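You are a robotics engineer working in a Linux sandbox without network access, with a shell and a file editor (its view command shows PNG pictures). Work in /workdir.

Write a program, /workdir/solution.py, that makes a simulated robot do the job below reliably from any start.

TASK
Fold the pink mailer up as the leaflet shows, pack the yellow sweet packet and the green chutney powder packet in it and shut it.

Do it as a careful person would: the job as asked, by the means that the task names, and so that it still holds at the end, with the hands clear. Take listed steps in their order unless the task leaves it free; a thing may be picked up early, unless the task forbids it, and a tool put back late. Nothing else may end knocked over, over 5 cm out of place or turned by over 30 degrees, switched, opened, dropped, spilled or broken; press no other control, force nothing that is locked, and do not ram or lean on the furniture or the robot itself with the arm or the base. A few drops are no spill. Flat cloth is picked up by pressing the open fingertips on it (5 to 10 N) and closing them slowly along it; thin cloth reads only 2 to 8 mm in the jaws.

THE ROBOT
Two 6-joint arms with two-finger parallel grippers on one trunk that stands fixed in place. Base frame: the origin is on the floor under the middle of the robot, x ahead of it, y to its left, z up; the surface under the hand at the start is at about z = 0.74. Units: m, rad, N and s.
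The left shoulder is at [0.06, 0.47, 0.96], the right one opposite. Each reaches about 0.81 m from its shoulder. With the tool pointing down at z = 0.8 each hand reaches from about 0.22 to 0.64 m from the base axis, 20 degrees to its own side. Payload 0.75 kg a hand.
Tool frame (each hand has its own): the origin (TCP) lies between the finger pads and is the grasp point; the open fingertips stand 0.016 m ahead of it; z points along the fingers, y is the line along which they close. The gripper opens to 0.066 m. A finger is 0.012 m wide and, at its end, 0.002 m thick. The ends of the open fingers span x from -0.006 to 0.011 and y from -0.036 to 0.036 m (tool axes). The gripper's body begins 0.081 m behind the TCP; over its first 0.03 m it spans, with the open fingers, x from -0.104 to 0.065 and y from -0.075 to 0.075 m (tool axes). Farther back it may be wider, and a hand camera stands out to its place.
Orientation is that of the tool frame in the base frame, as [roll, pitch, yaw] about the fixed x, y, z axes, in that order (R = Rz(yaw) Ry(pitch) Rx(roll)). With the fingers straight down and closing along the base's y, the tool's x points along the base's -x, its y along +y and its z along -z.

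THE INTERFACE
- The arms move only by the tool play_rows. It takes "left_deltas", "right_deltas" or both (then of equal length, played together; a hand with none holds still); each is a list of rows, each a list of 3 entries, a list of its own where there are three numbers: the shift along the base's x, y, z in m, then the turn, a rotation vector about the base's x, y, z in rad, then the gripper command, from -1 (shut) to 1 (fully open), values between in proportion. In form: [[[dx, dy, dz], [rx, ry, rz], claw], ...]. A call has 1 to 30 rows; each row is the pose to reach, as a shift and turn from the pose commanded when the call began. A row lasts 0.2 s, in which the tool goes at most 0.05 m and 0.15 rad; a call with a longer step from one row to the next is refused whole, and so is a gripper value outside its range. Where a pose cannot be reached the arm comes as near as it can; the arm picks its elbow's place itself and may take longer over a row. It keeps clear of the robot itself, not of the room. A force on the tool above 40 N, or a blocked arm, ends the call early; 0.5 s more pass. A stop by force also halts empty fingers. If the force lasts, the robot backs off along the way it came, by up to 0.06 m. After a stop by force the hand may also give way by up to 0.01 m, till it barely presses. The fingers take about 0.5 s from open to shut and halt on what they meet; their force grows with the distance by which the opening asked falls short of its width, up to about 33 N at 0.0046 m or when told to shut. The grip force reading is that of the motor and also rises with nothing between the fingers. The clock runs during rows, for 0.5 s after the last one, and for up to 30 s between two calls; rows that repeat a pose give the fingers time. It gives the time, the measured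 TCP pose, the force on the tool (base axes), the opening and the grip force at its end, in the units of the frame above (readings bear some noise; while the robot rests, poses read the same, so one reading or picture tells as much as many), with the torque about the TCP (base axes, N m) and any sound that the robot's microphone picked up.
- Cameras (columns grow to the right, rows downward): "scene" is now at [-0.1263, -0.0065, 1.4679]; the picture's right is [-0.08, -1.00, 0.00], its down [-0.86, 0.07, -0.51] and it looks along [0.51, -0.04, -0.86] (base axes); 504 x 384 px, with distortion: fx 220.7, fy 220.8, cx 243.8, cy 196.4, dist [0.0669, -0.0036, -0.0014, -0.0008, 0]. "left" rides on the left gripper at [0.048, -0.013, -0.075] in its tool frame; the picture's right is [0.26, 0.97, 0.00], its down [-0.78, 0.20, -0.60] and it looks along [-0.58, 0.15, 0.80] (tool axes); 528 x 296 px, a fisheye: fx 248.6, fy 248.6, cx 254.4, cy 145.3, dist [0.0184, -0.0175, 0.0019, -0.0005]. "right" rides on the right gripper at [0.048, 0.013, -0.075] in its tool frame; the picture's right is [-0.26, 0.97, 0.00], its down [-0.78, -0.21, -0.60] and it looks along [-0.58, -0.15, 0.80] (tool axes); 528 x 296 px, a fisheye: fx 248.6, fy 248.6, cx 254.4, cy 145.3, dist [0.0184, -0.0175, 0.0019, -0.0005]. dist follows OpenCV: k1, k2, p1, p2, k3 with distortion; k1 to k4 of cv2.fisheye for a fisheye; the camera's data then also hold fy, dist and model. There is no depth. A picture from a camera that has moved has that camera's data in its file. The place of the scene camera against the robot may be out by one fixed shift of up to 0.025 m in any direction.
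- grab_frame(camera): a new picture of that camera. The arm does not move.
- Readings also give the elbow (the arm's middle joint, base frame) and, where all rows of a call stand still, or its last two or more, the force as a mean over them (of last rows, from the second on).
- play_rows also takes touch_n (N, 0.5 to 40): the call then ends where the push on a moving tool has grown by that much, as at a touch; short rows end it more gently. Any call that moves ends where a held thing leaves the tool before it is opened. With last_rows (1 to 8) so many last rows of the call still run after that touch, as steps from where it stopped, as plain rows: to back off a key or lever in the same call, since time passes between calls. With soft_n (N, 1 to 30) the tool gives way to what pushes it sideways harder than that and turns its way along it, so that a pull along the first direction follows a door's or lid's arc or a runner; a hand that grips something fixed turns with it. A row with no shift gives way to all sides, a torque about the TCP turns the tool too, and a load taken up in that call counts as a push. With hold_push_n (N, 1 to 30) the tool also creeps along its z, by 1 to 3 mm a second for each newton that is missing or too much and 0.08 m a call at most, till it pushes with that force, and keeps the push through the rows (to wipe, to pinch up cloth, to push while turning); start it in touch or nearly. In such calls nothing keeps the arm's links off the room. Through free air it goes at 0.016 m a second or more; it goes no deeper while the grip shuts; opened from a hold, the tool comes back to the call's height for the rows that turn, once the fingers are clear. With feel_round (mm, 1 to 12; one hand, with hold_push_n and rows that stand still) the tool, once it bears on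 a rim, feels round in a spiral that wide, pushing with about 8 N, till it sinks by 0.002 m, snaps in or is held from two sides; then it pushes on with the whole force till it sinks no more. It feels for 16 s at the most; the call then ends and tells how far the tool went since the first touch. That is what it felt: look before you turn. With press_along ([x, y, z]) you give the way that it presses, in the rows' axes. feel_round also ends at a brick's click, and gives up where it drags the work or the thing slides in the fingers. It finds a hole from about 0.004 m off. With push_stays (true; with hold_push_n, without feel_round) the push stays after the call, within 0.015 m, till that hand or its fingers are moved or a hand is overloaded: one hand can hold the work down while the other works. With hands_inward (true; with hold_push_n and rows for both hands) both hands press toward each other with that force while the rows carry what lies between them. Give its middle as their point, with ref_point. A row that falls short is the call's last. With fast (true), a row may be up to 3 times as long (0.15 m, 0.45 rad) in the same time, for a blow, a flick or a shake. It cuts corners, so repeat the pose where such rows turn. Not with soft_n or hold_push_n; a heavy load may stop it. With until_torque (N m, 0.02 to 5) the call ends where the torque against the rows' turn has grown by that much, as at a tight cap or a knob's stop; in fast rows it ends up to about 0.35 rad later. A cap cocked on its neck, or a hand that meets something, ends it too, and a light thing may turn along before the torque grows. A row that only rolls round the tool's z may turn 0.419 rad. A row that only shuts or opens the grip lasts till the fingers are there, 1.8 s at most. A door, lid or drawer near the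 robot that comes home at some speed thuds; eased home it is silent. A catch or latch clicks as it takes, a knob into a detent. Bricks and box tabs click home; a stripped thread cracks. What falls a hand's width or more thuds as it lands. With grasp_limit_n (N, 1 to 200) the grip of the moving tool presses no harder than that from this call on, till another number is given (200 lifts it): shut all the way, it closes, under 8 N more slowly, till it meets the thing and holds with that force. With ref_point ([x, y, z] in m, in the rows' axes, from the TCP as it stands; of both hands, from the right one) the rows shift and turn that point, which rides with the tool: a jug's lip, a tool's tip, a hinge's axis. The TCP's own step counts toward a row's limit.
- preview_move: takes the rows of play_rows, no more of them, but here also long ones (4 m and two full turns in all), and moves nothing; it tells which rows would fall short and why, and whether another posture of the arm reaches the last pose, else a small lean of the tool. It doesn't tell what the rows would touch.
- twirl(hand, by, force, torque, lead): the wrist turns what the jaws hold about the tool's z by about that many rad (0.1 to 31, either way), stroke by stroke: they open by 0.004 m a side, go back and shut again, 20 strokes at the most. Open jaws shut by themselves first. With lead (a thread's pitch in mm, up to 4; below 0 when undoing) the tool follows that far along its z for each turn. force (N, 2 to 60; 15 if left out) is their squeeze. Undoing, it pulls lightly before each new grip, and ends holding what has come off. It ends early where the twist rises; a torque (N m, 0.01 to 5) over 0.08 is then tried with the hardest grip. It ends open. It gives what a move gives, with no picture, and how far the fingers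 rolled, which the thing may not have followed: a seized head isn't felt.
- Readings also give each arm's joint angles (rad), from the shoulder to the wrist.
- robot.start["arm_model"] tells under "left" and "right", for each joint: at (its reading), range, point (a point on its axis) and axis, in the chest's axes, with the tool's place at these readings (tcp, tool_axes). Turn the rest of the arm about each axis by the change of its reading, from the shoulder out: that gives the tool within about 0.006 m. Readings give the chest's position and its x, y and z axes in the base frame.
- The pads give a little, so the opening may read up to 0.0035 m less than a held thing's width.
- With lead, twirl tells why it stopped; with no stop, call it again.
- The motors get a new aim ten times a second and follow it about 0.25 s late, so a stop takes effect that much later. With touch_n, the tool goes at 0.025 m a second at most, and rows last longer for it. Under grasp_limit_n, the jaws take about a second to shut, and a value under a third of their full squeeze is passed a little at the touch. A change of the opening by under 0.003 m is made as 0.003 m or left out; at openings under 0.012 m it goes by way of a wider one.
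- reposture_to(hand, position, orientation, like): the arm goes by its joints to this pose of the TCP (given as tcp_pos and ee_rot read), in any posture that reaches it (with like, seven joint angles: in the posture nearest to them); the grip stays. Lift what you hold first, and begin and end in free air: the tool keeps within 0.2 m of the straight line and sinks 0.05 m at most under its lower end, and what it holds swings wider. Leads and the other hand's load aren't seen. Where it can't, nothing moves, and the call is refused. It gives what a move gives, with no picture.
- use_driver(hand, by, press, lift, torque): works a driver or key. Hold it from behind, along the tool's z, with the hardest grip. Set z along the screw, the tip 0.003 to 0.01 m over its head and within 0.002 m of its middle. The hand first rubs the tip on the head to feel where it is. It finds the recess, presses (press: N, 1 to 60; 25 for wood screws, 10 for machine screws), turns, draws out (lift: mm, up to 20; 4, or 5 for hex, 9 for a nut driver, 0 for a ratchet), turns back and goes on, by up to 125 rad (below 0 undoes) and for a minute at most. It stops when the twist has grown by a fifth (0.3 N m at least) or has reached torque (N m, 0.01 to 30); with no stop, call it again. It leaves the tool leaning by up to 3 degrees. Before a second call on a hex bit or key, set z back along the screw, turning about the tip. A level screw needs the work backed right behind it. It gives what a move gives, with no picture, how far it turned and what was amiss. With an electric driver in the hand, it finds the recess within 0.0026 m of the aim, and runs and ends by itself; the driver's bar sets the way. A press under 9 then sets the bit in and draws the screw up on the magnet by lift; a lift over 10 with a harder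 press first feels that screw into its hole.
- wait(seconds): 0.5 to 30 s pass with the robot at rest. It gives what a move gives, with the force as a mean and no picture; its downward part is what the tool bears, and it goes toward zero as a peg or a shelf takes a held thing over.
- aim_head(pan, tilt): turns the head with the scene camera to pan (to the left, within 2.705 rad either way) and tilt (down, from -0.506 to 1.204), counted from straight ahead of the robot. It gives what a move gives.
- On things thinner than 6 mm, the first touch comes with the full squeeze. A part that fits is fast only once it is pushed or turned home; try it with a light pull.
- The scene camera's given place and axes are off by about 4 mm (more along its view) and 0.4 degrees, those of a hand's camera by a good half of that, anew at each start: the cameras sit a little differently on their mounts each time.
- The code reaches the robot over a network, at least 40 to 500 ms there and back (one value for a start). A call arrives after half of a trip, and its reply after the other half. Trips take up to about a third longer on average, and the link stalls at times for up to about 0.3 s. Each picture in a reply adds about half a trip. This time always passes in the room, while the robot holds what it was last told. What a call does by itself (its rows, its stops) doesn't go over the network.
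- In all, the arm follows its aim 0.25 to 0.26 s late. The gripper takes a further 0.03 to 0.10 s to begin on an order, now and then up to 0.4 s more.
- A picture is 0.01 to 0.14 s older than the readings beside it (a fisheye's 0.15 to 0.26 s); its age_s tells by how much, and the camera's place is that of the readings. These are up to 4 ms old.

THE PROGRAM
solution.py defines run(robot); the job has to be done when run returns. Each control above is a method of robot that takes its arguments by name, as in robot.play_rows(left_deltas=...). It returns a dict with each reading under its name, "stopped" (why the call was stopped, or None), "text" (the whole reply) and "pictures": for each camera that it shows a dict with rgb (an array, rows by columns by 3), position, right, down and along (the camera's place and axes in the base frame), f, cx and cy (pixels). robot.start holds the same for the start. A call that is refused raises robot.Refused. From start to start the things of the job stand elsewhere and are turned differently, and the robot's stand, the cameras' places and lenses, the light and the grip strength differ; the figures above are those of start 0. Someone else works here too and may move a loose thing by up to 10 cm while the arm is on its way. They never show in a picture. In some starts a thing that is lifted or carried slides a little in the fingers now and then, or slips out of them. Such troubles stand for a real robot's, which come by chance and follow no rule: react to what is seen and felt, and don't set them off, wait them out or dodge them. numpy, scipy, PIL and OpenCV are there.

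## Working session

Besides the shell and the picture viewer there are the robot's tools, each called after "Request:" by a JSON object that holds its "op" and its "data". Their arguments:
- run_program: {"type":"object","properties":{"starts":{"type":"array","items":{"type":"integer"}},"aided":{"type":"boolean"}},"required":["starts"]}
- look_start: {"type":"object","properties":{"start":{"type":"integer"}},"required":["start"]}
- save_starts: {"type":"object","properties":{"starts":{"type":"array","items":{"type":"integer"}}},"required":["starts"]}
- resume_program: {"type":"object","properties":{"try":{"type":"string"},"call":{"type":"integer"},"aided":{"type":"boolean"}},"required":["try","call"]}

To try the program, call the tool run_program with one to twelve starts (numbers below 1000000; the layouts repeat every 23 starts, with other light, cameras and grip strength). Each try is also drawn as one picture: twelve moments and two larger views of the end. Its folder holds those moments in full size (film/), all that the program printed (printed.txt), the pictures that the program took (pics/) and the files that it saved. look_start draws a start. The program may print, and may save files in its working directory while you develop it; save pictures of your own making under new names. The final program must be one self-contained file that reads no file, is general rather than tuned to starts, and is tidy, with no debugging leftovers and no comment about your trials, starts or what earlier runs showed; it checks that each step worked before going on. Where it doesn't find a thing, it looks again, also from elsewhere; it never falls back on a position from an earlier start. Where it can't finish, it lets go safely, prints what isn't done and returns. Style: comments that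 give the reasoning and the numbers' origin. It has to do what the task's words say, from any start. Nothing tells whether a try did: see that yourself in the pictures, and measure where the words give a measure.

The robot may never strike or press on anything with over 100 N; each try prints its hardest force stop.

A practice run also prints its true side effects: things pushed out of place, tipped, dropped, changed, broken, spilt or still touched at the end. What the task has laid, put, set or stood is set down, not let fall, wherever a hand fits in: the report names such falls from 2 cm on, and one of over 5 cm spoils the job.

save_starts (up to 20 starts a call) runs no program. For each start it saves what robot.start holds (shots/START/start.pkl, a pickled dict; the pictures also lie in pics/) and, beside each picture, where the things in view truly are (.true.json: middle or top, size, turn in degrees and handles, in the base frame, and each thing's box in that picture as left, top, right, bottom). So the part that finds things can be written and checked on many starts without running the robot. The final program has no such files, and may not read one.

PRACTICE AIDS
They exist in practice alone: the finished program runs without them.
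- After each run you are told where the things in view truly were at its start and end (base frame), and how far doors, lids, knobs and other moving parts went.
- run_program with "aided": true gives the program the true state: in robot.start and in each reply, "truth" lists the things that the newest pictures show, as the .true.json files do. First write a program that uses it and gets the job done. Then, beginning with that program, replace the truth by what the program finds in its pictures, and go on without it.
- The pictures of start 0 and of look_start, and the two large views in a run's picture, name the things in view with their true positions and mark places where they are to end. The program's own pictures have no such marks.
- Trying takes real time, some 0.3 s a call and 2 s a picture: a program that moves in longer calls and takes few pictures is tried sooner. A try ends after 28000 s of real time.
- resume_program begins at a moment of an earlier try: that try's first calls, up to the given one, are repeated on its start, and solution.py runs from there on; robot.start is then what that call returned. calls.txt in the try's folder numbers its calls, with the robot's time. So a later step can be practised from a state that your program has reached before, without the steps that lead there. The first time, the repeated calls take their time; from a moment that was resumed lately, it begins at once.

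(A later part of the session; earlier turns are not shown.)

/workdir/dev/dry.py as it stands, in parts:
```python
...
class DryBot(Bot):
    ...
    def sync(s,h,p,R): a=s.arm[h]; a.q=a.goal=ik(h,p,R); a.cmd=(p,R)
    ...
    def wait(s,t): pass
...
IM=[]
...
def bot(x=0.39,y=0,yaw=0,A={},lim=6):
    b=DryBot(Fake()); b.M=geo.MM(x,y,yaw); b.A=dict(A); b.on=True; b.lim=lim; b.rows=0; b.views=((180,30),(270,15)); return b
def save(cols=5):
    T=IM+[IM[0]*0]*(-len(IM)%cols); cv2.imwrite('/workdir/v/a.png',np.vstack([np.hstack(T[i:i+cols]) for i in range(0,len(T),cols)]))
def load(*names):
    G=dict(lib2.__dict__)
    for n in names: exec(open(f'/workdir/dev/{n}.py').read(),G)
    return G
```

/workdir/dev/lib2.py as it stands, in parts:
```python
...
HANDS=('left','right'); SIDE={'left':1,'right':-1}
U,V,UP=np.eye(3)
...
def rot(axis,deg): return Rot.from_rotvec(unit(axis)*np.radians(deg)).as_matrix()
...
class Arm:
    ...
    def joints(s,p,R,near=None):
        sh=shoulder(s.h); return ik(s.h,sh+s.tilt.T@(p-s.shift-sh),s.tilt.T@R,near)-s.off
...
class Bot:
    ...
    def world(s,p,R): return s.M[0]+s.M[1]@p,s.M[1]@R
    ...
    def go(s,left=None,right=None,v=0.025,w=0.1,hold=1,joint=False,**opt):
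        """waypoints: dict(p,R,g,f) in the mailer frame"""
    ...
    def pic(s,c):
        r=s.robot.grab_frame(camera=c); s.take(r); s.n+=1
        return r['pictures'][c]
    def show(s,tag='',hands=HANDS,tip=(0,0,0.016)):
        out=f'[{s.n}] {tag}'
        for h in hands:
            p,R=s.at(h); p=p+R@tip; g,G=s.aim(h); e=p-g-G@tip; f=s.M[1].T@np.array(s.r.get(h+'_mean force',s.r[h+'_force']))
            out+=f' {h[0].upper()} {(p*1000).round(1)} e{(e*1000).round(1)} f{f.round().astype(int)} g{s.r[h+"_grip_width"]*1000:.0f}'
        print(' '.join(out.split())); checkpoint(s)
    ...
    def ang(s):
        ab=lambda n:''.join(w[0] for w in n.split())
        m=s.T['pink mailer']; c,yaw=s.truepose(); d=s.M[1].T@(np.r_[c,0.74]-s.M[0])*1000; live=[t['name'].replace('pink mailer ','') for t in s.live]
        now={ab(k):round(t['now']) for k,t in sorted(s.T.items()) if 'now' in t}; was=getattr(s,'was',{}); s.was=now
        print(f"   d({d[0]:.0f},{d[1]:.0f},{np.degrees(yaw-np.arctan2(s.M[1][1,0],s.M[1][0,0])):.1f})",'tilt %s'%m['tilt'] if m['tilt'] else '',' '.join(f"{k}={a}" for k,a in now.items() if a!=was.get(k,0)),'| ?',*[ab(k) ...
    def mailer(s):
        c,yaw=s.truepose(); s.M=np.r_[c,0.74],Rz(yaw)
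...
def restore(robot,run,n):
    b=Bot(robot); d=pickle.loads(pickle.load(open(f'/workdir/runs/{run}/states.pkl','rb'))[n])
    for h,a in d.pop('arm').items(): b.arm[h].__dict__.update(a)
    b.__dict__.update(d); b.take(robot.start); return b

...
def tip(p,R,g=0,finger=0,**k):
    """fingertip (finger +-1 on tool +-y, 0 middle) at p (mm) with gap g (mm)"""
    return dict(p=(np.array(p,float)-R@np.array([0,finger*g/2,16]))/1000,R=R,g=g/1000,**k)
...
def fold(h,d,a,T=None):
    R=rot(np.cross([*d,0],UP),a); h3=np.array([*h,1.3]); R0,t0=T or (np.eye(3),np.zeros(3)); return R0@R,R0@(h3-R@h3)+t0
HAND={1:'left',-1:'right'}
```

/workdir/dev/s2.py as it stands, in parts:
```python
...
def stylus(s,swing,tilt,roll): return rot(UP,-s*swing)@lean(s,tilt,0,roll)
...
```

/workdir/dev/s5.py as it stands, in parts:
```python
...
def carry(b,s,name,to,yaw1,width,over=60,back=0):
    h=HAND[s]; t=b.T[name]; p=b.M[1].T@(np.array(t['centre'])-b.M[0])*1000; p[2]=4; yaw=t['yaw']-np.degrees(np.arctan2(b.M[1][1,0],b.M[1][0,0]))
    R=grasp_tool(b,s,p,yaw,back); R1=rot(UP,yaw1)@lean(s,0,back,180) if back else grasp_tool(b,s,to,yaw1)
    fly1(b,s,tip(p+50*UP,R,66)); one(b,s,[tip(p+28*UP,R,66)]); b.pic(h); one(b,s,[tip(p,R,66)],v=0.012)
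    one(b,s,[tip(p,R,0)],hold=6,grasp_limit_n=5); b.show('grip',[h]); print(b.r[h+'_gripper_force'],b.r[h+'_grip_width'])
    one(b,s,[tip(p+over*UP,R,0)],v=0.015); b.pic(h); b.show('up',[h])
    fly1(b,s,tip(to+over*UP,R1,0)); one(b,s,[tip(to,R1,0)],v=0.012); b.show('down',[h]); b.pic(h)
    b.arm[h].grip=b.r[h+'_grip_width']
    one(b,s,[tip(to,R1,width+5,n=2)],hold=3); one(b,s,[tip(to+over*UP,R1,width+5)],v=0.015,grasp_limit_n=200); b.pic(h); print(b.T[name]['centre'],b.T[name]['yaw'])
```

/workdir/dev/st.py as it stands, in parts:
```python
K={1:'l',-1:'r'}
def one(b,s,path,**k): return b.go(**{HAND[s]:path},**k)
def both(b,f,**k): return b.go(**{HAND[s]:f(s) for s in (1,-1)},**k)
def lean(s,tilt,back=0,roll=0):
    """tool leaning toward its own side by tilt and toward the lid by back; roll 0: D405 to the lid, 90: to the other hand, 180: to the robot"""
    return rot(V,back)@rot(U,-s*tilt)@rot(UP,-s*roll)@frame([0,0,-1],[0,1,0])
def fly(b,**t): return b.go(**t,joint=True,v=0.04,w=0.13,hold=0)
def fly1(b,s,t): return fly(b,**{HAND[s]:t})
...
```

Request:
{"op": "resume_program", "data": {"try": "039_start3", "call": 197, "aided": true}}

```text
start 3: the program ran to its end; ended at 503 s after 20 calls; force stops 0; side effects: none; picture: runs/044_start3/film.png
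truly, at the start (base frame, m): pink mailer middle [0.334, -0.015, 0.741], turned -90.0 degrees; yellow sweet packet middle [0.421, 0.314, 0.751], turned 158.0 degrees; pink mailer inside top [0.338, -0.015, 0.743], turned -90.0 degrees; green chutney powder packet middle [0.551, -0.204, 0.749], turned -39.0 degrees; pink mailer left wall top middle [0.334, 0.143, 0.741], turned to 0.0 degrees (shut 90.0, open 0.0); pink mailer left inner wall middle [0.334, 0.177, 0.741], turned to 0.0 degrees (shut 90.0, open 0.0); pink mailer left back ear middle [0.421, 0.098, 0.741], turned to 0.0 degrees (shut 90.0, open 0.0); pink mailer left outer wall middle [0.334, 0.108, 0.741], turned to -0.0 degrees (shut 90.0, open 0.0); pink mailer left lid wing middle [0.509, 0.088, 0.741], turned to 0.0 degrees (shut 90.0, open 0.0); pink mailer left front ear middle [0.248, 0.098, 0.741], turned to -0.0 degrees (shut 90.0, open 0.0); pink mailer back wall middle [0.423, -0.015, 0.741], turned to -0.0 degrees (shut 90.0, open 0.0); pink mailer lid middle [0.509, -0.015, 0.741], turned to -0.0 degrees (shut 90.0, open 0.0); pink mailer front wall middle [0.247, -0.015, 0.741], turned to 0.0 degrees (shut 90.0, open 0.0); pink mailer tuck flap middle [0.592, -0.015, 0.741], turned to -0.0 degrees (shut 90.0, open 0.0); pink mailer right back ear middle [0.421, -0.127, 0.741], turned to 0.0 degrees (shut 90.0, open 0.0); pink mailer right outer wall middle [0.334, -0.137, 0.741], turned to -0.0 degrees (shut 90.0, open 0.0)
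truly, at the end (base frame, m): pink mailer middle [0.384, 0.003, 0.741], turned -89.0 degrees; yellow sweet packet middle [0.539, 0.218, 0.751], turned -156.0 degrees; pink mailer inside top [0.388, 0.003, 0.743], turned -89.0 degrees; green chutney powder packet middle [0.551, -0.204, 0.749], turned -39.0 degrees; pink mailer right wall top middle [0.386, -0.085, 0.806], turned to 69.6 degrees (shut 90.0, open 0.0); pink mailer left wall top middle [0.382, 0.09, 0.806], turned to 69.7 degrees (shut 90.0, open 0.0); pink mailer left lid wing middle [0.444, 0.106, 0.86], turned to 6.5 degrees (shut 90.0, open 0.0); pink mailer right lid wing middle [0.45, -0.099, 0.86], turned to 0.5 degrees (shut 90.0, open 0.0); pink mailer left front ear middle [0.351, 0.089, 0.772], turned to 89.5 degrees (shut 90.0, open 0.0); pink mailer right outer wall middle [0.386, -0.088, 0.773], turned to 89.8 degrees (shut 90.0, open 0.0); pink mailer left outer wall middle [0.382, 0.093, 0.773], turned to 89.8 degrees (shut 90.0, open 0.0); pink mailer right inner wall middle [0.386, -0.081, 0.776], turned to 108.8 degrees (shut 90.0, open 0.0); pink mailer left inner wall middle [0.382, 0.086, 0.776], turned to 108.7 degrees (shut 90.0, open 0.0); pink mailer left back ear middle [0.416, 0.091, 0.773], turned to 89.5 degrees (shut 90.0, open 0.0); pink mailer right back ear middle [0.419, -0.084, 0.773], turned to 89.5 degrees (shut 90.0, open 0.0); pink mailer lid middle [0.449, 0.004, 0.859], turned to -0.2 degrees (shut 90.0, open 0.0)
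truly, parts that move: pink mailer left wall top turns from 90 (shut) to 0 (open) degrees: 0 at the start, 0 to 98.1 on the way, 69.7 at the end; pink mailer left inner wall turns from 90 (shut) to 0 (open) degrees: 0 at the start, 0 to 109.5 on the way, 108.7 at the end; pink mailer left back ear turns from 90 (shut) to 0 (open) degrees: 0 at the start, -22.9 to 140.1 on the way, 89.5 at the end; pink mailer left outer wall turns from 90 (shut) to 0 (open) degrees: -0 at the start, -0 to 90.4 on the way, 89.8 at the end; pink mailer left lid wing turns from 90 (shut) to 0 (open) degrees: 0 at the start, 0 to 8.2 on the way, 6.5 at the end; pink mailer left front ear turns from 90 (shut) to 0 (open) degrees: -0 at the start, -29.1 to 154.3 on the way, 89.5 at the end; pink mailer back wall turns from 90 (shut) to 0 (open) degrees: -0 at the start, -0 to 93.1 on the way, 86.2 at the end; pink mailer lid turns from 90 (shut) to 0 (open) degrees: -0 at the start, -0.2 to 0.1 on the way, -0.2 at the end
[200] (15, 25) L [ 3.1 104.2 52.5] e[-1. -1.2 0.7] f[-2 5 4] g64 R [ 3.3 -104.5 51.9] e[-0.7 0.9 0.2] f[-3 -5 4] g66
   d(1,2,0.0)  lbe=90 liw=32 low=90 lwt=9 rbe=90 riw=12 row=90 rwt=15 | ?
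[201] (55, 30) L [ 3.4 98.3 45.7] e[-0.6 -0.8 -0.6] f[-3 2 7] g65 R [ 3.7 -98.5 47.7] e[-0.4 0.6 1.4] f[-3 -3 8] g66
   d(1,2,0.0)  liw=46 lwt=43 rbe=91 riw=17 rwt=48 | ?
[202] (95, 30) L [ 8.5 85.5 46.9] e[ 4.5 3.2 -0.5] f[-4 1 7] g29 R [ 9.4 -84.6 51.3] e[ 5.4 -2.2 3.9] f[-5 -3 10] g29
   d(3,2,0.0)  lbe=89 liw=43 low=87 lwt=86 rbe=89 riw=20 row=86 rwt=92 | ?
[205] (92, 42) L [ 6.8 79.3 28.9] e[ 2.8 5.7 -0.5] f[ 1 -1 0] g41 R [ 9.6 -76.4 33.8] e[ 5.5 -2.8 4.3] f[1 2 2] g40
   d(3,2,0.0)  lfe=89 liw=42 low=89 lwt=97 rbe=90 rfe=90 riw=36 row=88 rwt=98 | ?
[206] (88, 68) L [ 7.9 81.5 13. ] e[ 3.9 4.8 -0.1] f[-2 2 3] g33 R [ 7.1 -80.2 14.2] e[ 3.1 -3.5 1.1] f[-2 -1 4] g33
   d(3,2,0.0)  bw=86 lbe=90 liw=62 lwt=98 rfe=89 riw=63 row=89 | ?
[208] shut L [ 5.9 86.4 13.6] e[ 1.8 -1. 4.5] f[ 1 -2 2] g9 R [ 6. -85.8 15.2] e[2. 1.6 6.1] f[1 2 2] g9
   d(2,1,0.6)  lfe=90 liw=110 low=90 lwt=70 rfe=90 riw=109 row=90 rwt=71 | ?
[211] open L [ 5.1 86.6 12.6] e[ 1.1 -0.8 3.6] f[ 1 -2 -1] g26 R [ 5.9 -86. 15. ] e[1.9 1.4 5.9] f[1 1 0] g26
   d(2,1,0.6)  liw=109 rwt=69 | ?
   d(2,1,0.6)   | ?
[214] home L [ 4.9 84.3 69.8] e[ 0.9 -0.1 3.8] f[ 1 0 19] g0
   d(2,-0,0.6)  rwt=70 | ?
[215] home R [ 3.9 -84.3 70. ] e[-0.1 0.2 3.9] f[ 0 0 20] g0
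   d(2,-0,0.6)  liw=108 riw=108 | ?
[216] rolled L [-28.7 129.3 131.8] e[ 1.3 -0.7 1.7] f[ 2 -3 -1] g0 R [ -28. -130.6 131.2] e[ 2. -0.6 1.2] f[ 2 4 -1] g0
   d(2,1,0.6)  liw=109 riw=109 | ?
```

```bash
cd /workdir; cat > dev/r.py <<'E'
def run(robot):
    b=restore(robot,'044_start3',208); b.mailer()
    def tool(s,tilt): return rot(U,-s*tilt)@lean(s,0,-25*np.clip((33-tilt)/21,0,1))
    T=lambda s,w,g,v=87.4,**k:tip([4,s*v,w],tool(s,3),g,**k)
    def rep(tag): b.show(tag); b.pic('left'); b.ang(); print([b.r[h+'_gripper_force'] for h in HANDS])
    both(b,lambda s:T(s,12,0,n=2),hold=2,grasp_limit_n=7); rep('light')
    both(b,lambda s:T(s,8,0,f=-8*UP,n=3),hold=2); rep('8')
    both(b,lambda s:T(s,5,0,f=-14*UP,n=3),hold=2); rep('14')
    both(b,lambda s:[T(s,9,0,f=0*UP),T(s,9,26,n=2)],hold=2); rep('open')
    both(b,lambda s:[T(s,80,26),T(s,80,0,84.5,n=2),T(s,71,0,84.5)],v=0.012,hold=0,grasp_limit_n=200); b.ang()
    for s in (1,-1):
        one(b,s,[T(s,66,0,84.5,f=-16*UP,n=4)],hold=4); b.show('home',[HAND[s]]); b.ang()
    both(b,lambda s:[T(s,66,0,84.5,f=0*UP),T(s,85,0),tip([-30,s*130,130],lean(s,15,-15,30),0)],hold=0); b.show('rolled'); b.pic('scene'); b.ang()
E
./mk lib2 st s1 s2 s3 s4 s5 r
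```

```text
(no output)
```

Request:
{"op": "resume_program", "data": {"try": "044_start3", "call": 208, "aided": true}}

```text
start 3: the program ran to its end; ended at 505 s after 13 calls; force stops 0; side effects: none; picture: runs/045_start3/film.png
truly, at the start (base frame, m): pink mailer middle [0.334, -0.015, 0.741], turned -90.0 degrees; yellow sweet packet middle [0.421, 0.314, 0.751], turned 158.0 degrees; pink mailer inside top [0.338, -0.015, 0.743], turned -90.0 degrees; green chutney powder packet middle [0.551, -0.204, 0.749], turned -39.0 degrees; pink mailer left wall top middle [0.334, 0.143, 0.741], turned to 0.0 degrees (shut 90.0, open 0.0); pink mailer left inner wall middle [0.334, 0.177, 0.741], turned to 0.0 degrees (shut 90.0, open 0.0); pink mailer left back ear middle [0.421, 0.098, 0.741], turned to 0.0 degrees (shut 90.0, open 0.0); pink mailer left outer wall middle [0.334, 0.108, 0.741], turned to -0.0 degrees (shut 90.0, open 0.0); pink mailer left lid wing middle [0.509, 0.088, 0.741], turned to 0.0 degrees (shut 90.0, open 0.0); pink mailer left front ear middle [0.248, 0.098, 0.741], turned to -0.0 degrees (shut 90.0, open 0.0); pink mailer back wall middle [0.423, -0.015, 0.741], turned to -0.0 degrees (shut 90.0, open 0.0); pink mailer lid middle [0.509, -0.015, 0.741], turned to -0.0 degrees (shut 90.0, open 0.0); pink mailer front wall middle [0.247, -0.015, 0.741], turned to 0.0 degrees (shut 90.0, open 0.0); pink mailer tuck flap middle [0.592, -0.015, 0.741], turned to -0.0 degrees (shut 90.0, open 0.0); pink mailer right back ear middle [0.421, -0.127, 0.741], turned to 0.0 degrees (shut 90.0, open 0.0); pink mailer right outer wall middle [0.334, -0.137, 0.741], turned to -0.0 degrees (shut 90.0, open 0.0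)
truly, at the end (base frame, m): pink mailer middle [0.384, 0.003, 0.741], turned -89.0 degrees; yellow sweet packet middle [0.539, 0.218, 0.751], turned -156.0 degrees; pink mailer inside top [0.388, 0.003, 0.743], turned -89.0 degrees; green chutney powder packet middle [0.551, -0.204, 0.749], turned -39.0 degrees; pink mailer left lid wing middle [0.437, 0.107, 0.86], turned to 6.5 degrees (shut 90.0, open 0.0); pink mailer right lid wing middle [0.444, -0.098, 0.86], turned to 0.5 degrees (shut 90.0, open 0.0); pink mailer left wall top middle [0.382, 0.091, 0.805], turned to 89.8 degrees (shut 90.0, open 0.0); pink mailer right wall top middle [0.386, -0.085, 0.805], turned to 88.9 degrees (shut 90.0, open 0.0); pink mailer left front ear middle [0.35, 0.09, 0.772], turned to 89.5 degrees (shut 90.0, open 0.0); pink mailer left outer wall middle [0.382, 0.094, 0.773], turned to 89.6 degrees (shut 90.0, open 0.0); pink mailer right outer wall middle [0.386, -0.088, 0.773], turned to 89.6 degrees (shut 90.0, open 0.0); pink mailer left inner wall middle [0.382, 0.087, 0.774], turned to 89.5 degrees (shut 90.0, open 0.0); pink mailer right inner wall middle [0.386, -0.081, 0.774], turned to 90.4 degrees (shut 90.0, open 0.0); pink mailer right back ear middle [0.418, -0.084, 0.772], turned to 89.5 degrees (shut 90.0, open 0.0); pink mailer lid middle [0.442, 0.004, 0.859], turned to -0.2 degrees (shut 90.0, open 0.0); pink mailer tuck flap middle [0.443, 0.004, 0.942], turned to 0.0 degrees (shut 90.0, open 0.0)
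truly, parts that move: pink mailer left wall top turns from 90 (shut) to 0 (open) degrees: 0 at the start, 0 to 98.1 on the way, 89.8 at the end; pink mailer left inner wall turns from 90 (shut) to 0 (open) degrees: 0 at the start, 0 to 109.5 on the way, 89.5 at the end; pink mailer left back ear turns from 90 (shut) to 0 (open) degrees: 0 at the start, 0 to 90.5 on the way, 89.5 at the end; pink mailer left outer wall turns from 90 (shut) to 0 (open) degrees: -0 at the start, -0 to 90.4 on the way, 89.6 at the end; pink mailer left lid wing turns from 90 (shut) to 0 (open) degrees: 0 at the start, 0 to 6.5 on the way, 6.5 at the end; pink mailer left front ear turns from 90 (shut) to 0 (open) degrees: -0 at the start, -0 to 91.8 on the way, 89.5 at the end; pink mailer back wall turns from 90 (shut) to 0 (open) degrees: -0 at the start, -0 to 89 on the way, 89 at the end; pink mailer lid turns from 90 (shut) to 0 (open) degrees: -0 at the start, -0.2 to -0 on the way, -0.2 at the end
[209] light L [ 4.1 86.3 13.5] e[ 0.1 -1.1 1.5] f[ 0 -1 -1] g9 R [ 3.9 -85.7 16.2] e[-0.1 1.7 4.2] f[-1 0 -2] g9
   d(0,1,0.0)  lfe=90 liw=109 low=90 lwt=71 rfe=90 riw=109 row=90 rwt=71 | ?
[8.6, 9.0]
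  >> ['heard: click, click, click, click']
[211] 8 L [ 4.9 86. 9.6] e[ 0.8 -1.3 1.6] f[-2 1 11] g10 R [ 4.7 -86. 10.1] e[0.7 1.3 2.1] f[-2 -1 11] g10
   d(0,1,0.0)  bw=89 liw=99 lwt=81 riw=100 rwt=81 | ?
[7.2, 7.3]
[213] 14 L [ 4.8 86.4 4.5] e[ 0.8 -1. -0.5] f[-1 0 15] g10 R [ 4.8 -86.3 4.8] e[ 0.8 1.1 -0.2] f[-2 0 15] g10
   d(0,1,0.0)   | ?
[7.2, 7.3]
[215] open L [ 5. 86.1 8.8] e[ 1. -1.2 -0.3] f[ 1 -2 -2] g26 R [ 6. -87.5 11.4] e[ 2. -0.2 2.4] f[ 2 2 -2] g26
   d(0,0,0.0)  liw=98 riw=98 | ?
[0.1, 0.0]
   d(0,0,0.0)   | ?
[218] home L [ 3.3 83.8 67.7] e[-0.7 -0.7 1.7] f[ 2 -1 17] g0
   d(0,0,0.0)  liw=91 lwt=90 | ?
[219] home R [ 5.2 -85.3 68. ] e[ 1.2 -0.9 2. ] f[ 1 0 18] g0
   d(0,0,0.0)  liw=90 riw=92 rwt=89 | ?
[220] rolled L [-28.5 130.1 131.3] e[1.5 0.1 1.2] f[ 2 -2 -2] g0 R [ -27.9 -130.3 132.5] e[ 2.1 -0.3 2.5] f[ 2 3 -1] g0
   d(0,0,0.0)  riw=90 | ?
```

```bash
cd /workdir
for r in 027_start3 027_start30 027_start57; do echo $r; cat runs/$r/printed.txt | cut -c1-150 | head -40; done 2>/dev/null | grep -v '^\[' | head -70; ls runs
```

```text
027_start3
027_start30
027_start57
003_start0
004_start3
005_start3
006_start16
006_start3
007_start3
008_start3
009_start3
010_start3
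011_start3
012_start3
013_start3
014_start3
015_start3
016_start3
017_start3
018_start3
019_start3
020_start3
021_start3
022_start3
023_start3
024_start3
025_start3
026_start3
027_start3
027_start30
027_start57
028_start3
029_start3
030_start3
031_start3
032_start3
033_start3
034_start3
035_start3
036_start3
037_start3
038_start3
039_start3
040_start3
041_start3
042_start3
043_start3
044_start3
045_start3
```

```bash
cd /workdir
cat > dev/s5.py <<'E'
def grasp_tool(b,s,p,yaw,back=0):
    """tool over p (mm) closing across a packet whose long axis has this yaw (deg, mailer frame)"""
    a=b.arm[HAND[s]]; Rs=[rot(UP,yaw+k)@lean(s,0,back,180) for k in (0,180)]
    return min(Rs,key=lambda R:abs(a.joints(*b.world(np.array(p)/1000,R))[5]))
def pick(b,s,name,back=0,over=75):
    h=HAND[s]; t=b.T[name]; p=b.M[1].T@(np.array(t['centre'])-b.M[0])*1000; p[2]=4.5; yaw=t['yaw']-np.degrees(np.arctan2(b.M[1][1,0],b.M[1][0,0]))
    R=grasp_tool(b,s,p,yaw,back)
    fly1(b,s,tip(p+70*UP,R,66)); one(b,s,[tip(p+28*UP,R,66)]); b.pic(h); one(b,s,[tip(p,R,66)],v=0.012)
    one(b,s,[tip(p,R,0)],hold=6,grasp_limit_n=5); b.show('grip',[h])
    one(b,s,[tip(p+over*UP,R,0)],v=0.015); b.pic(h); b.show('up',[h])
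def pack(b,s,name,length,width):
    h=HAND[s]; pick(b,s,name,-12,100); R=lean(s,0,-12,180); v=s*29; u=55.2-length/2
    fly1(b,s,[tip([-10,s*150,110],R,0),tip([-5,v,95],R,0)]); b.pic(h)
    one(b,s,[tip([0,v,75],R,0),tip([0,v,12],R,0),tip([u+1,v,10],R,0),tip([u+1,v,6.5],R,0)],v=0.012); b.show('down',[h]); b.pic(h); b.ang()
    b.arm[h].grip=b.r[h+'_grip_width']
    one(b,s,[tip([u+1,v,6.5],R,width+4,n=2)],hold=3); one(b,s,[tip([u-3,v,40],R,width+4),tip([-5,v,90],R,width+4),tip([-20,s*170,130],lean(s,15,-10,120))],v=0.015,grasp_limit_n=200); b.pic('scene'); b.ang()
    print(b.M[1].T@(np.array(b.T[name]['centre'])-b.M[0])*1000,b.T[name]['yaw'])
E
cat > dev/s6.py <<'E'
def lid_at(a): return fold((119.7,0),(1,0),a,fold((56.5,0),(1,0),90))
def on(T,p): return T[0]@np.array(p,float)+T[1]
def flap_at(a,f): return fold((229,0),(1,0),f,lid_at(a))
def wing_at(s,a,w): return fold((0,s*79.5),(0,s),w,lid_at(a))
def bend_flap(b,top=103):
    def at(s,f,g,v=60,**k):
        T=flap_at(0,f); return tip(on(T,[229+26,s*v,1.3]),rot(V,-f)@lean(s,90,0,-90),g,A={'tf':f},**k)
    fly(b,**{HAND[s]:[tip([20,s*170,170],lean(s,50,0,-20),40),at(s,0,40,150)] for s in (1,-1)})
    both(b,lambda s:at(s,0,40),v=0.015); b.pic('left'); both(b,lambda s:at(s,0,0,n=2),hold=3); b.show('pinched'); b.ang()
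    both(b,lambda s:[at(s,f,0,f_=0) if 0 else at(s,f,0)|dict(f=-3*UP) for f in (0,15,30,45,60)],v=0.008); b.show('60'); b.ang()
    both(b,lambda s:[at(s,f,0) for f in (75,90,top)],v=0.008); b.show('top'); b.pic('left'); b.ang(); b.wait(8)
    both(b,lambda s:[at(s,f,0) for f in (90,75)]+[at(s,62,0)|dict(f=0*UP),at(s,62,24,n=2),at(s,62,24,150)],v=0.015); b.show('flap'); b.ang()
def bend_wings(b,top=82,tilt=62):
    def at(s,w,g,off=0,**k):
        R=rot(UP,s*w)@lean(s,tilt,0,-90); return tip(on(wing_at(s,0,w),[119.7+62,s*(79.5+34),1.3])-off*R[:,2],R,g,A={K[s]+'lw':w},**k)
    fly(b,**{HAND[s]:at(s,3,40,50) for s in (1,-1)})
    both(b,lambda s:at(s,3,40),v=0.015); b.pic('left'); both(b,lambda s:at(s,3,0,n=2),hold=3); b.show('pinched'); b.ang()
    both(b,lambda s:[at(s,w,0) for w in (15,30,45)],v=0.008); b.show('45'); b.ang()
    both(b,lambda s:[at(s,w,0) for w in (60,72,top)],v=0.008); b.show('top'); b.pic('left'); b.ang(); b.wait(10)
    both(b,lambda s:[at(s,w,0) for w in (66,50)]+[at(s,50,24,n=2),at(s,50,24,50)],v=0.015); b.show('wings'); b.ang()
def enter_wings(b):
    def at(s,a,w,up=0,off=0,flap=66):
        p=on(wing_at(s,0,w),[119.7+76+up,s*(79.5+40),-off]); T=lid_at(a); T0=lid_at(0); Q=T[0]@T0[0].T
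        return tip(Q@(p-T0[1])+T[1],rot(V,-a*0.6)@lean(s,48,0,0),66,s,A={K[s]+'lw':max(w,48),'l':a,'tf':flap})
    fly(b,**{HAND[s]:[at(s,0,40,60,30,58),at(s,0,44,16,10,58)] for s in (1,-1)})
    both(b,lambda s:[at(s,0,w,14,flap=58) for w in (48,62,76,90,102)],v=0.008); b.show('squeezed'); b.pic('left'); b.ang()
    both(b,lambda s:[at(s,0,102,2),at(s,6,102,-2),at(s,14,102,-2)],v=0.006); b.show('14'); b.ang()
    both(b,lambda s:[at(s,a,102,-2) for a in (22,30)],v=0.006); b.show('30'); b.pic('left'); b.ang()
    both(b,lambda s:[at(s,40,94,0),at(s,50,86,0)],v=0.008); b.show('50'); b.pic('left'); b.ang(); b.wait(8)
    both(b,lambda s:[at(s,40,80,4,4),at(s,28,80,25,15)|dict(A={K[s]+'lw':88,'l':30,'tf':58})],v=0.015); b.show('entered'); b.pic('scene'); b.ang()
def tuck(b,s=1):
    h=HAND[s]; RS=stylus(-s,28,55,90); v=s*12
    def at(a,f,r=40,back=None,g=66,off=0,**k):
        p=on(flap_at(a,f),[229+r,v,-off]); q=on(lid_at(a),[119.7+58,v,0])-p
        if back is None: back=np.degrees(np.arctan2(q[2],q[0])); g=np.hypot(q[0],q[2])
        return tip(p,rot(V,-back)@lean(s,15,0,-90),g,s,A={'l':a,'tf':f},**k)
    fly(b,**{h:at(30,58,40,0,off=25),HAND[-s]:[tip([90,-s*110,130],lean(-s,45,0,60),0),tip([85,-s*30,60],RS,0)]})
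    one(b,-s,[tip([70,0,46],RS,0),tip([60.5,0,46],RS,0)],v=0.008); b.show('stop'); b.ang()
    one(b,s,[at(30,58,40,0),at(35,72,40,0),at(40,86,40,0)],v=0.008); b.show('86'); b.ang()
    one(b,s,[at(45,100,40,0),at(50,112,38,5,f_=0) if 0 else at(50,112,38,5)|dict(f=3*U)],v=0.006); b.show('112'); b.pic(h); b.ang()
    one(b,s,[at(56,115,36),at(62,114,33)],v=0.005); b.show('62'); b.pic(h); b.ang()
    one(b,s,[at(68,111,30),at(73,106,24)],v=0.005); b.show('73'); b.pic(h); b.ang()
    def down(a,**k):
        q=on(lid_at(a),[119.7+58,v,0]); p=np.array([-64,v,73]); d=q-p
        return tip(q,rot(V,-np.degrees(np.arctan2(d[2],d[0])))@lean(s,15,0,-90),min(66,np.linalg.norm(d)),-s,A={'l':a,'tf':90+(90-a)*0.7},**k)
    b.go(**{h:[down(76,f=-2*UP),down(83,f=-3*UP),down(91,f=-4*UP)],HAND[-s]:[tip([80,-s*10,50],RS,0)]},v=0.005); b.show('shut'); b.pic(h); b.ang(); b.wait(12); b.ang()
    b.go(**{h:[down(91,f=0*UP),tip([-30,s*150,150],lean(s,15,0,-45),66)],HAND[-s]:[tip([85,-s*30,60],RS,0),tip([80,-s*170,140],lean(-s,35,0,60),0)]}); b.pic('scene'); b.ang(); b.wait(5); b.ang()
E
cat > dev/p2.py <<'E'
from dry import *
G=load('st','s1','s2','s3','s4','s5','s6'); b=bot(0.385,A={'bw':90,'fw':90,'llw':6}|{k+n:90 for k in 'lr' for n in ('fe','be','ow','wt','iw')}); 
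for s in (1,-1): b.sync(G['HAND'][s],*b.world(np.array([-0.03,s*0.13,0.145]),G['lean'](s,15,-15,30)))
b.T['yellow sweet packet']={'centre':[0.539,0.218,0.751],'yaw':-156}; b.T['green chutney powder packet']={'centre':[0.551,-0.204,0.751],'yaw':-39}
G['pack'](b,1,'yellow sweet packet',95,52); G['pack'](b,-1,'green chutney powder packet',85,48)
G['bend_flap'](b); G['bend_wings'](b); G['enter_wings'](b); G['tuck'](b); IM[:]=[IM[i] for i in (2,8,12,14,17,21,22,23,24)]; save(5)
E
cd dev; python3 p2.py 2>&1 | cut -c1-170
```

```text
~  L[ 60 144 127] f-/llw:-9 rail/tf:4
-- grip
  L[157 219 120] d578 q5=0.2 q6=1.6 q7=0.8 
-- up
~  L[ 65 162 125] d405/tf:-9
  L[ 5 29 26] cam/l:2
  L[ 5 29 22] cam/l:2
-- down
  L[ 5 29 22] cam/l:2
  L[ 1 29 56] cam/l:5
[154. 218.  11.] -156
~  R[ 66 -137 129] f+/rlw:-9 rail/tf:2
  R[ 169 -206  90] d581 q5=0.2 q6=1.5 q7=1.1 
  R[ 169 -206  48] d578 q5=0.2 q6=1.4 q7=1.1 
  R[ 169 -206  20] d577 q5=0.2 q6=1.4 q7=1.1 
  R[ 169 -206  20] d577 q5=0.2 q6=1.4 q7=1.1 
-- grip
  R[ 169 -206 120] d585 q5=0.2 q6=1.6 q7=1.1 
-- up
~  R[ 70 -154 125] d405/tf:-9
~  R[ 30 -149 126] rail/tf:2
  R[ 10 -29 26] cam/l:-2
  R[ 10 -29 22] cam/l:-2
-- down
  R[ 10 -29 22] cam/l:-2
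  R[ 6 -29 56] cam/l:1
[ 166. -204.   11.] -39
-- pinched
-- 60
  L[ 31 76 174] f+/llw:-4
  L[ 31 76 168] f+/llw:-6 R[ 31 -76 168] f-/rlw:-5
-- top
  L[ 31 76 174] f+/llw:-4
-- flap
-- pinched
  L[ 22 114 134] d322 q5=-3.1 q6=0.5 q7=-0.0  R[ 22 -114 134] d322 q5=-3.1 q6=0.5 q7=-0.0 
-- 45
-- top
-- wings
-- squeezed
-- 14
  L[-25 62 142] d369 q5=1.7 q6=0.4 q7=-0.8  R[-25 -62 142] d369 q5=1.7 q6=0.4 q7=-0.8 
-- 30
  L[-37 68 129] d346 q5=2.1 q6=0.4 q7=-1.4  R[-37 -68 129] d346 q5=2.1 q6=0.4 q7=-1.4 
-- 50
  L[-39 81 133] d336 q5=2.1 q6=0.4 q7=-1.3  R[-39 -81 133] d336 q5=2.1 q6=0.4 q7=-1.3 
-- entered
~  L[-40 48 189] f+/tf:-5
-- stop
-- 86
-- 112
-- 62
-- 73
  R[ 86 -22 59] d577 q5=1.0 q6=1.3 q7=-1.9 
  R[ 86 -22 59] d577 q5=1.0 q6=1.3 q7=-1.9 
  R[ 86 -22 59] d577 q5=1.0 q6=1.3 q7=-1.9 
-- shut
```

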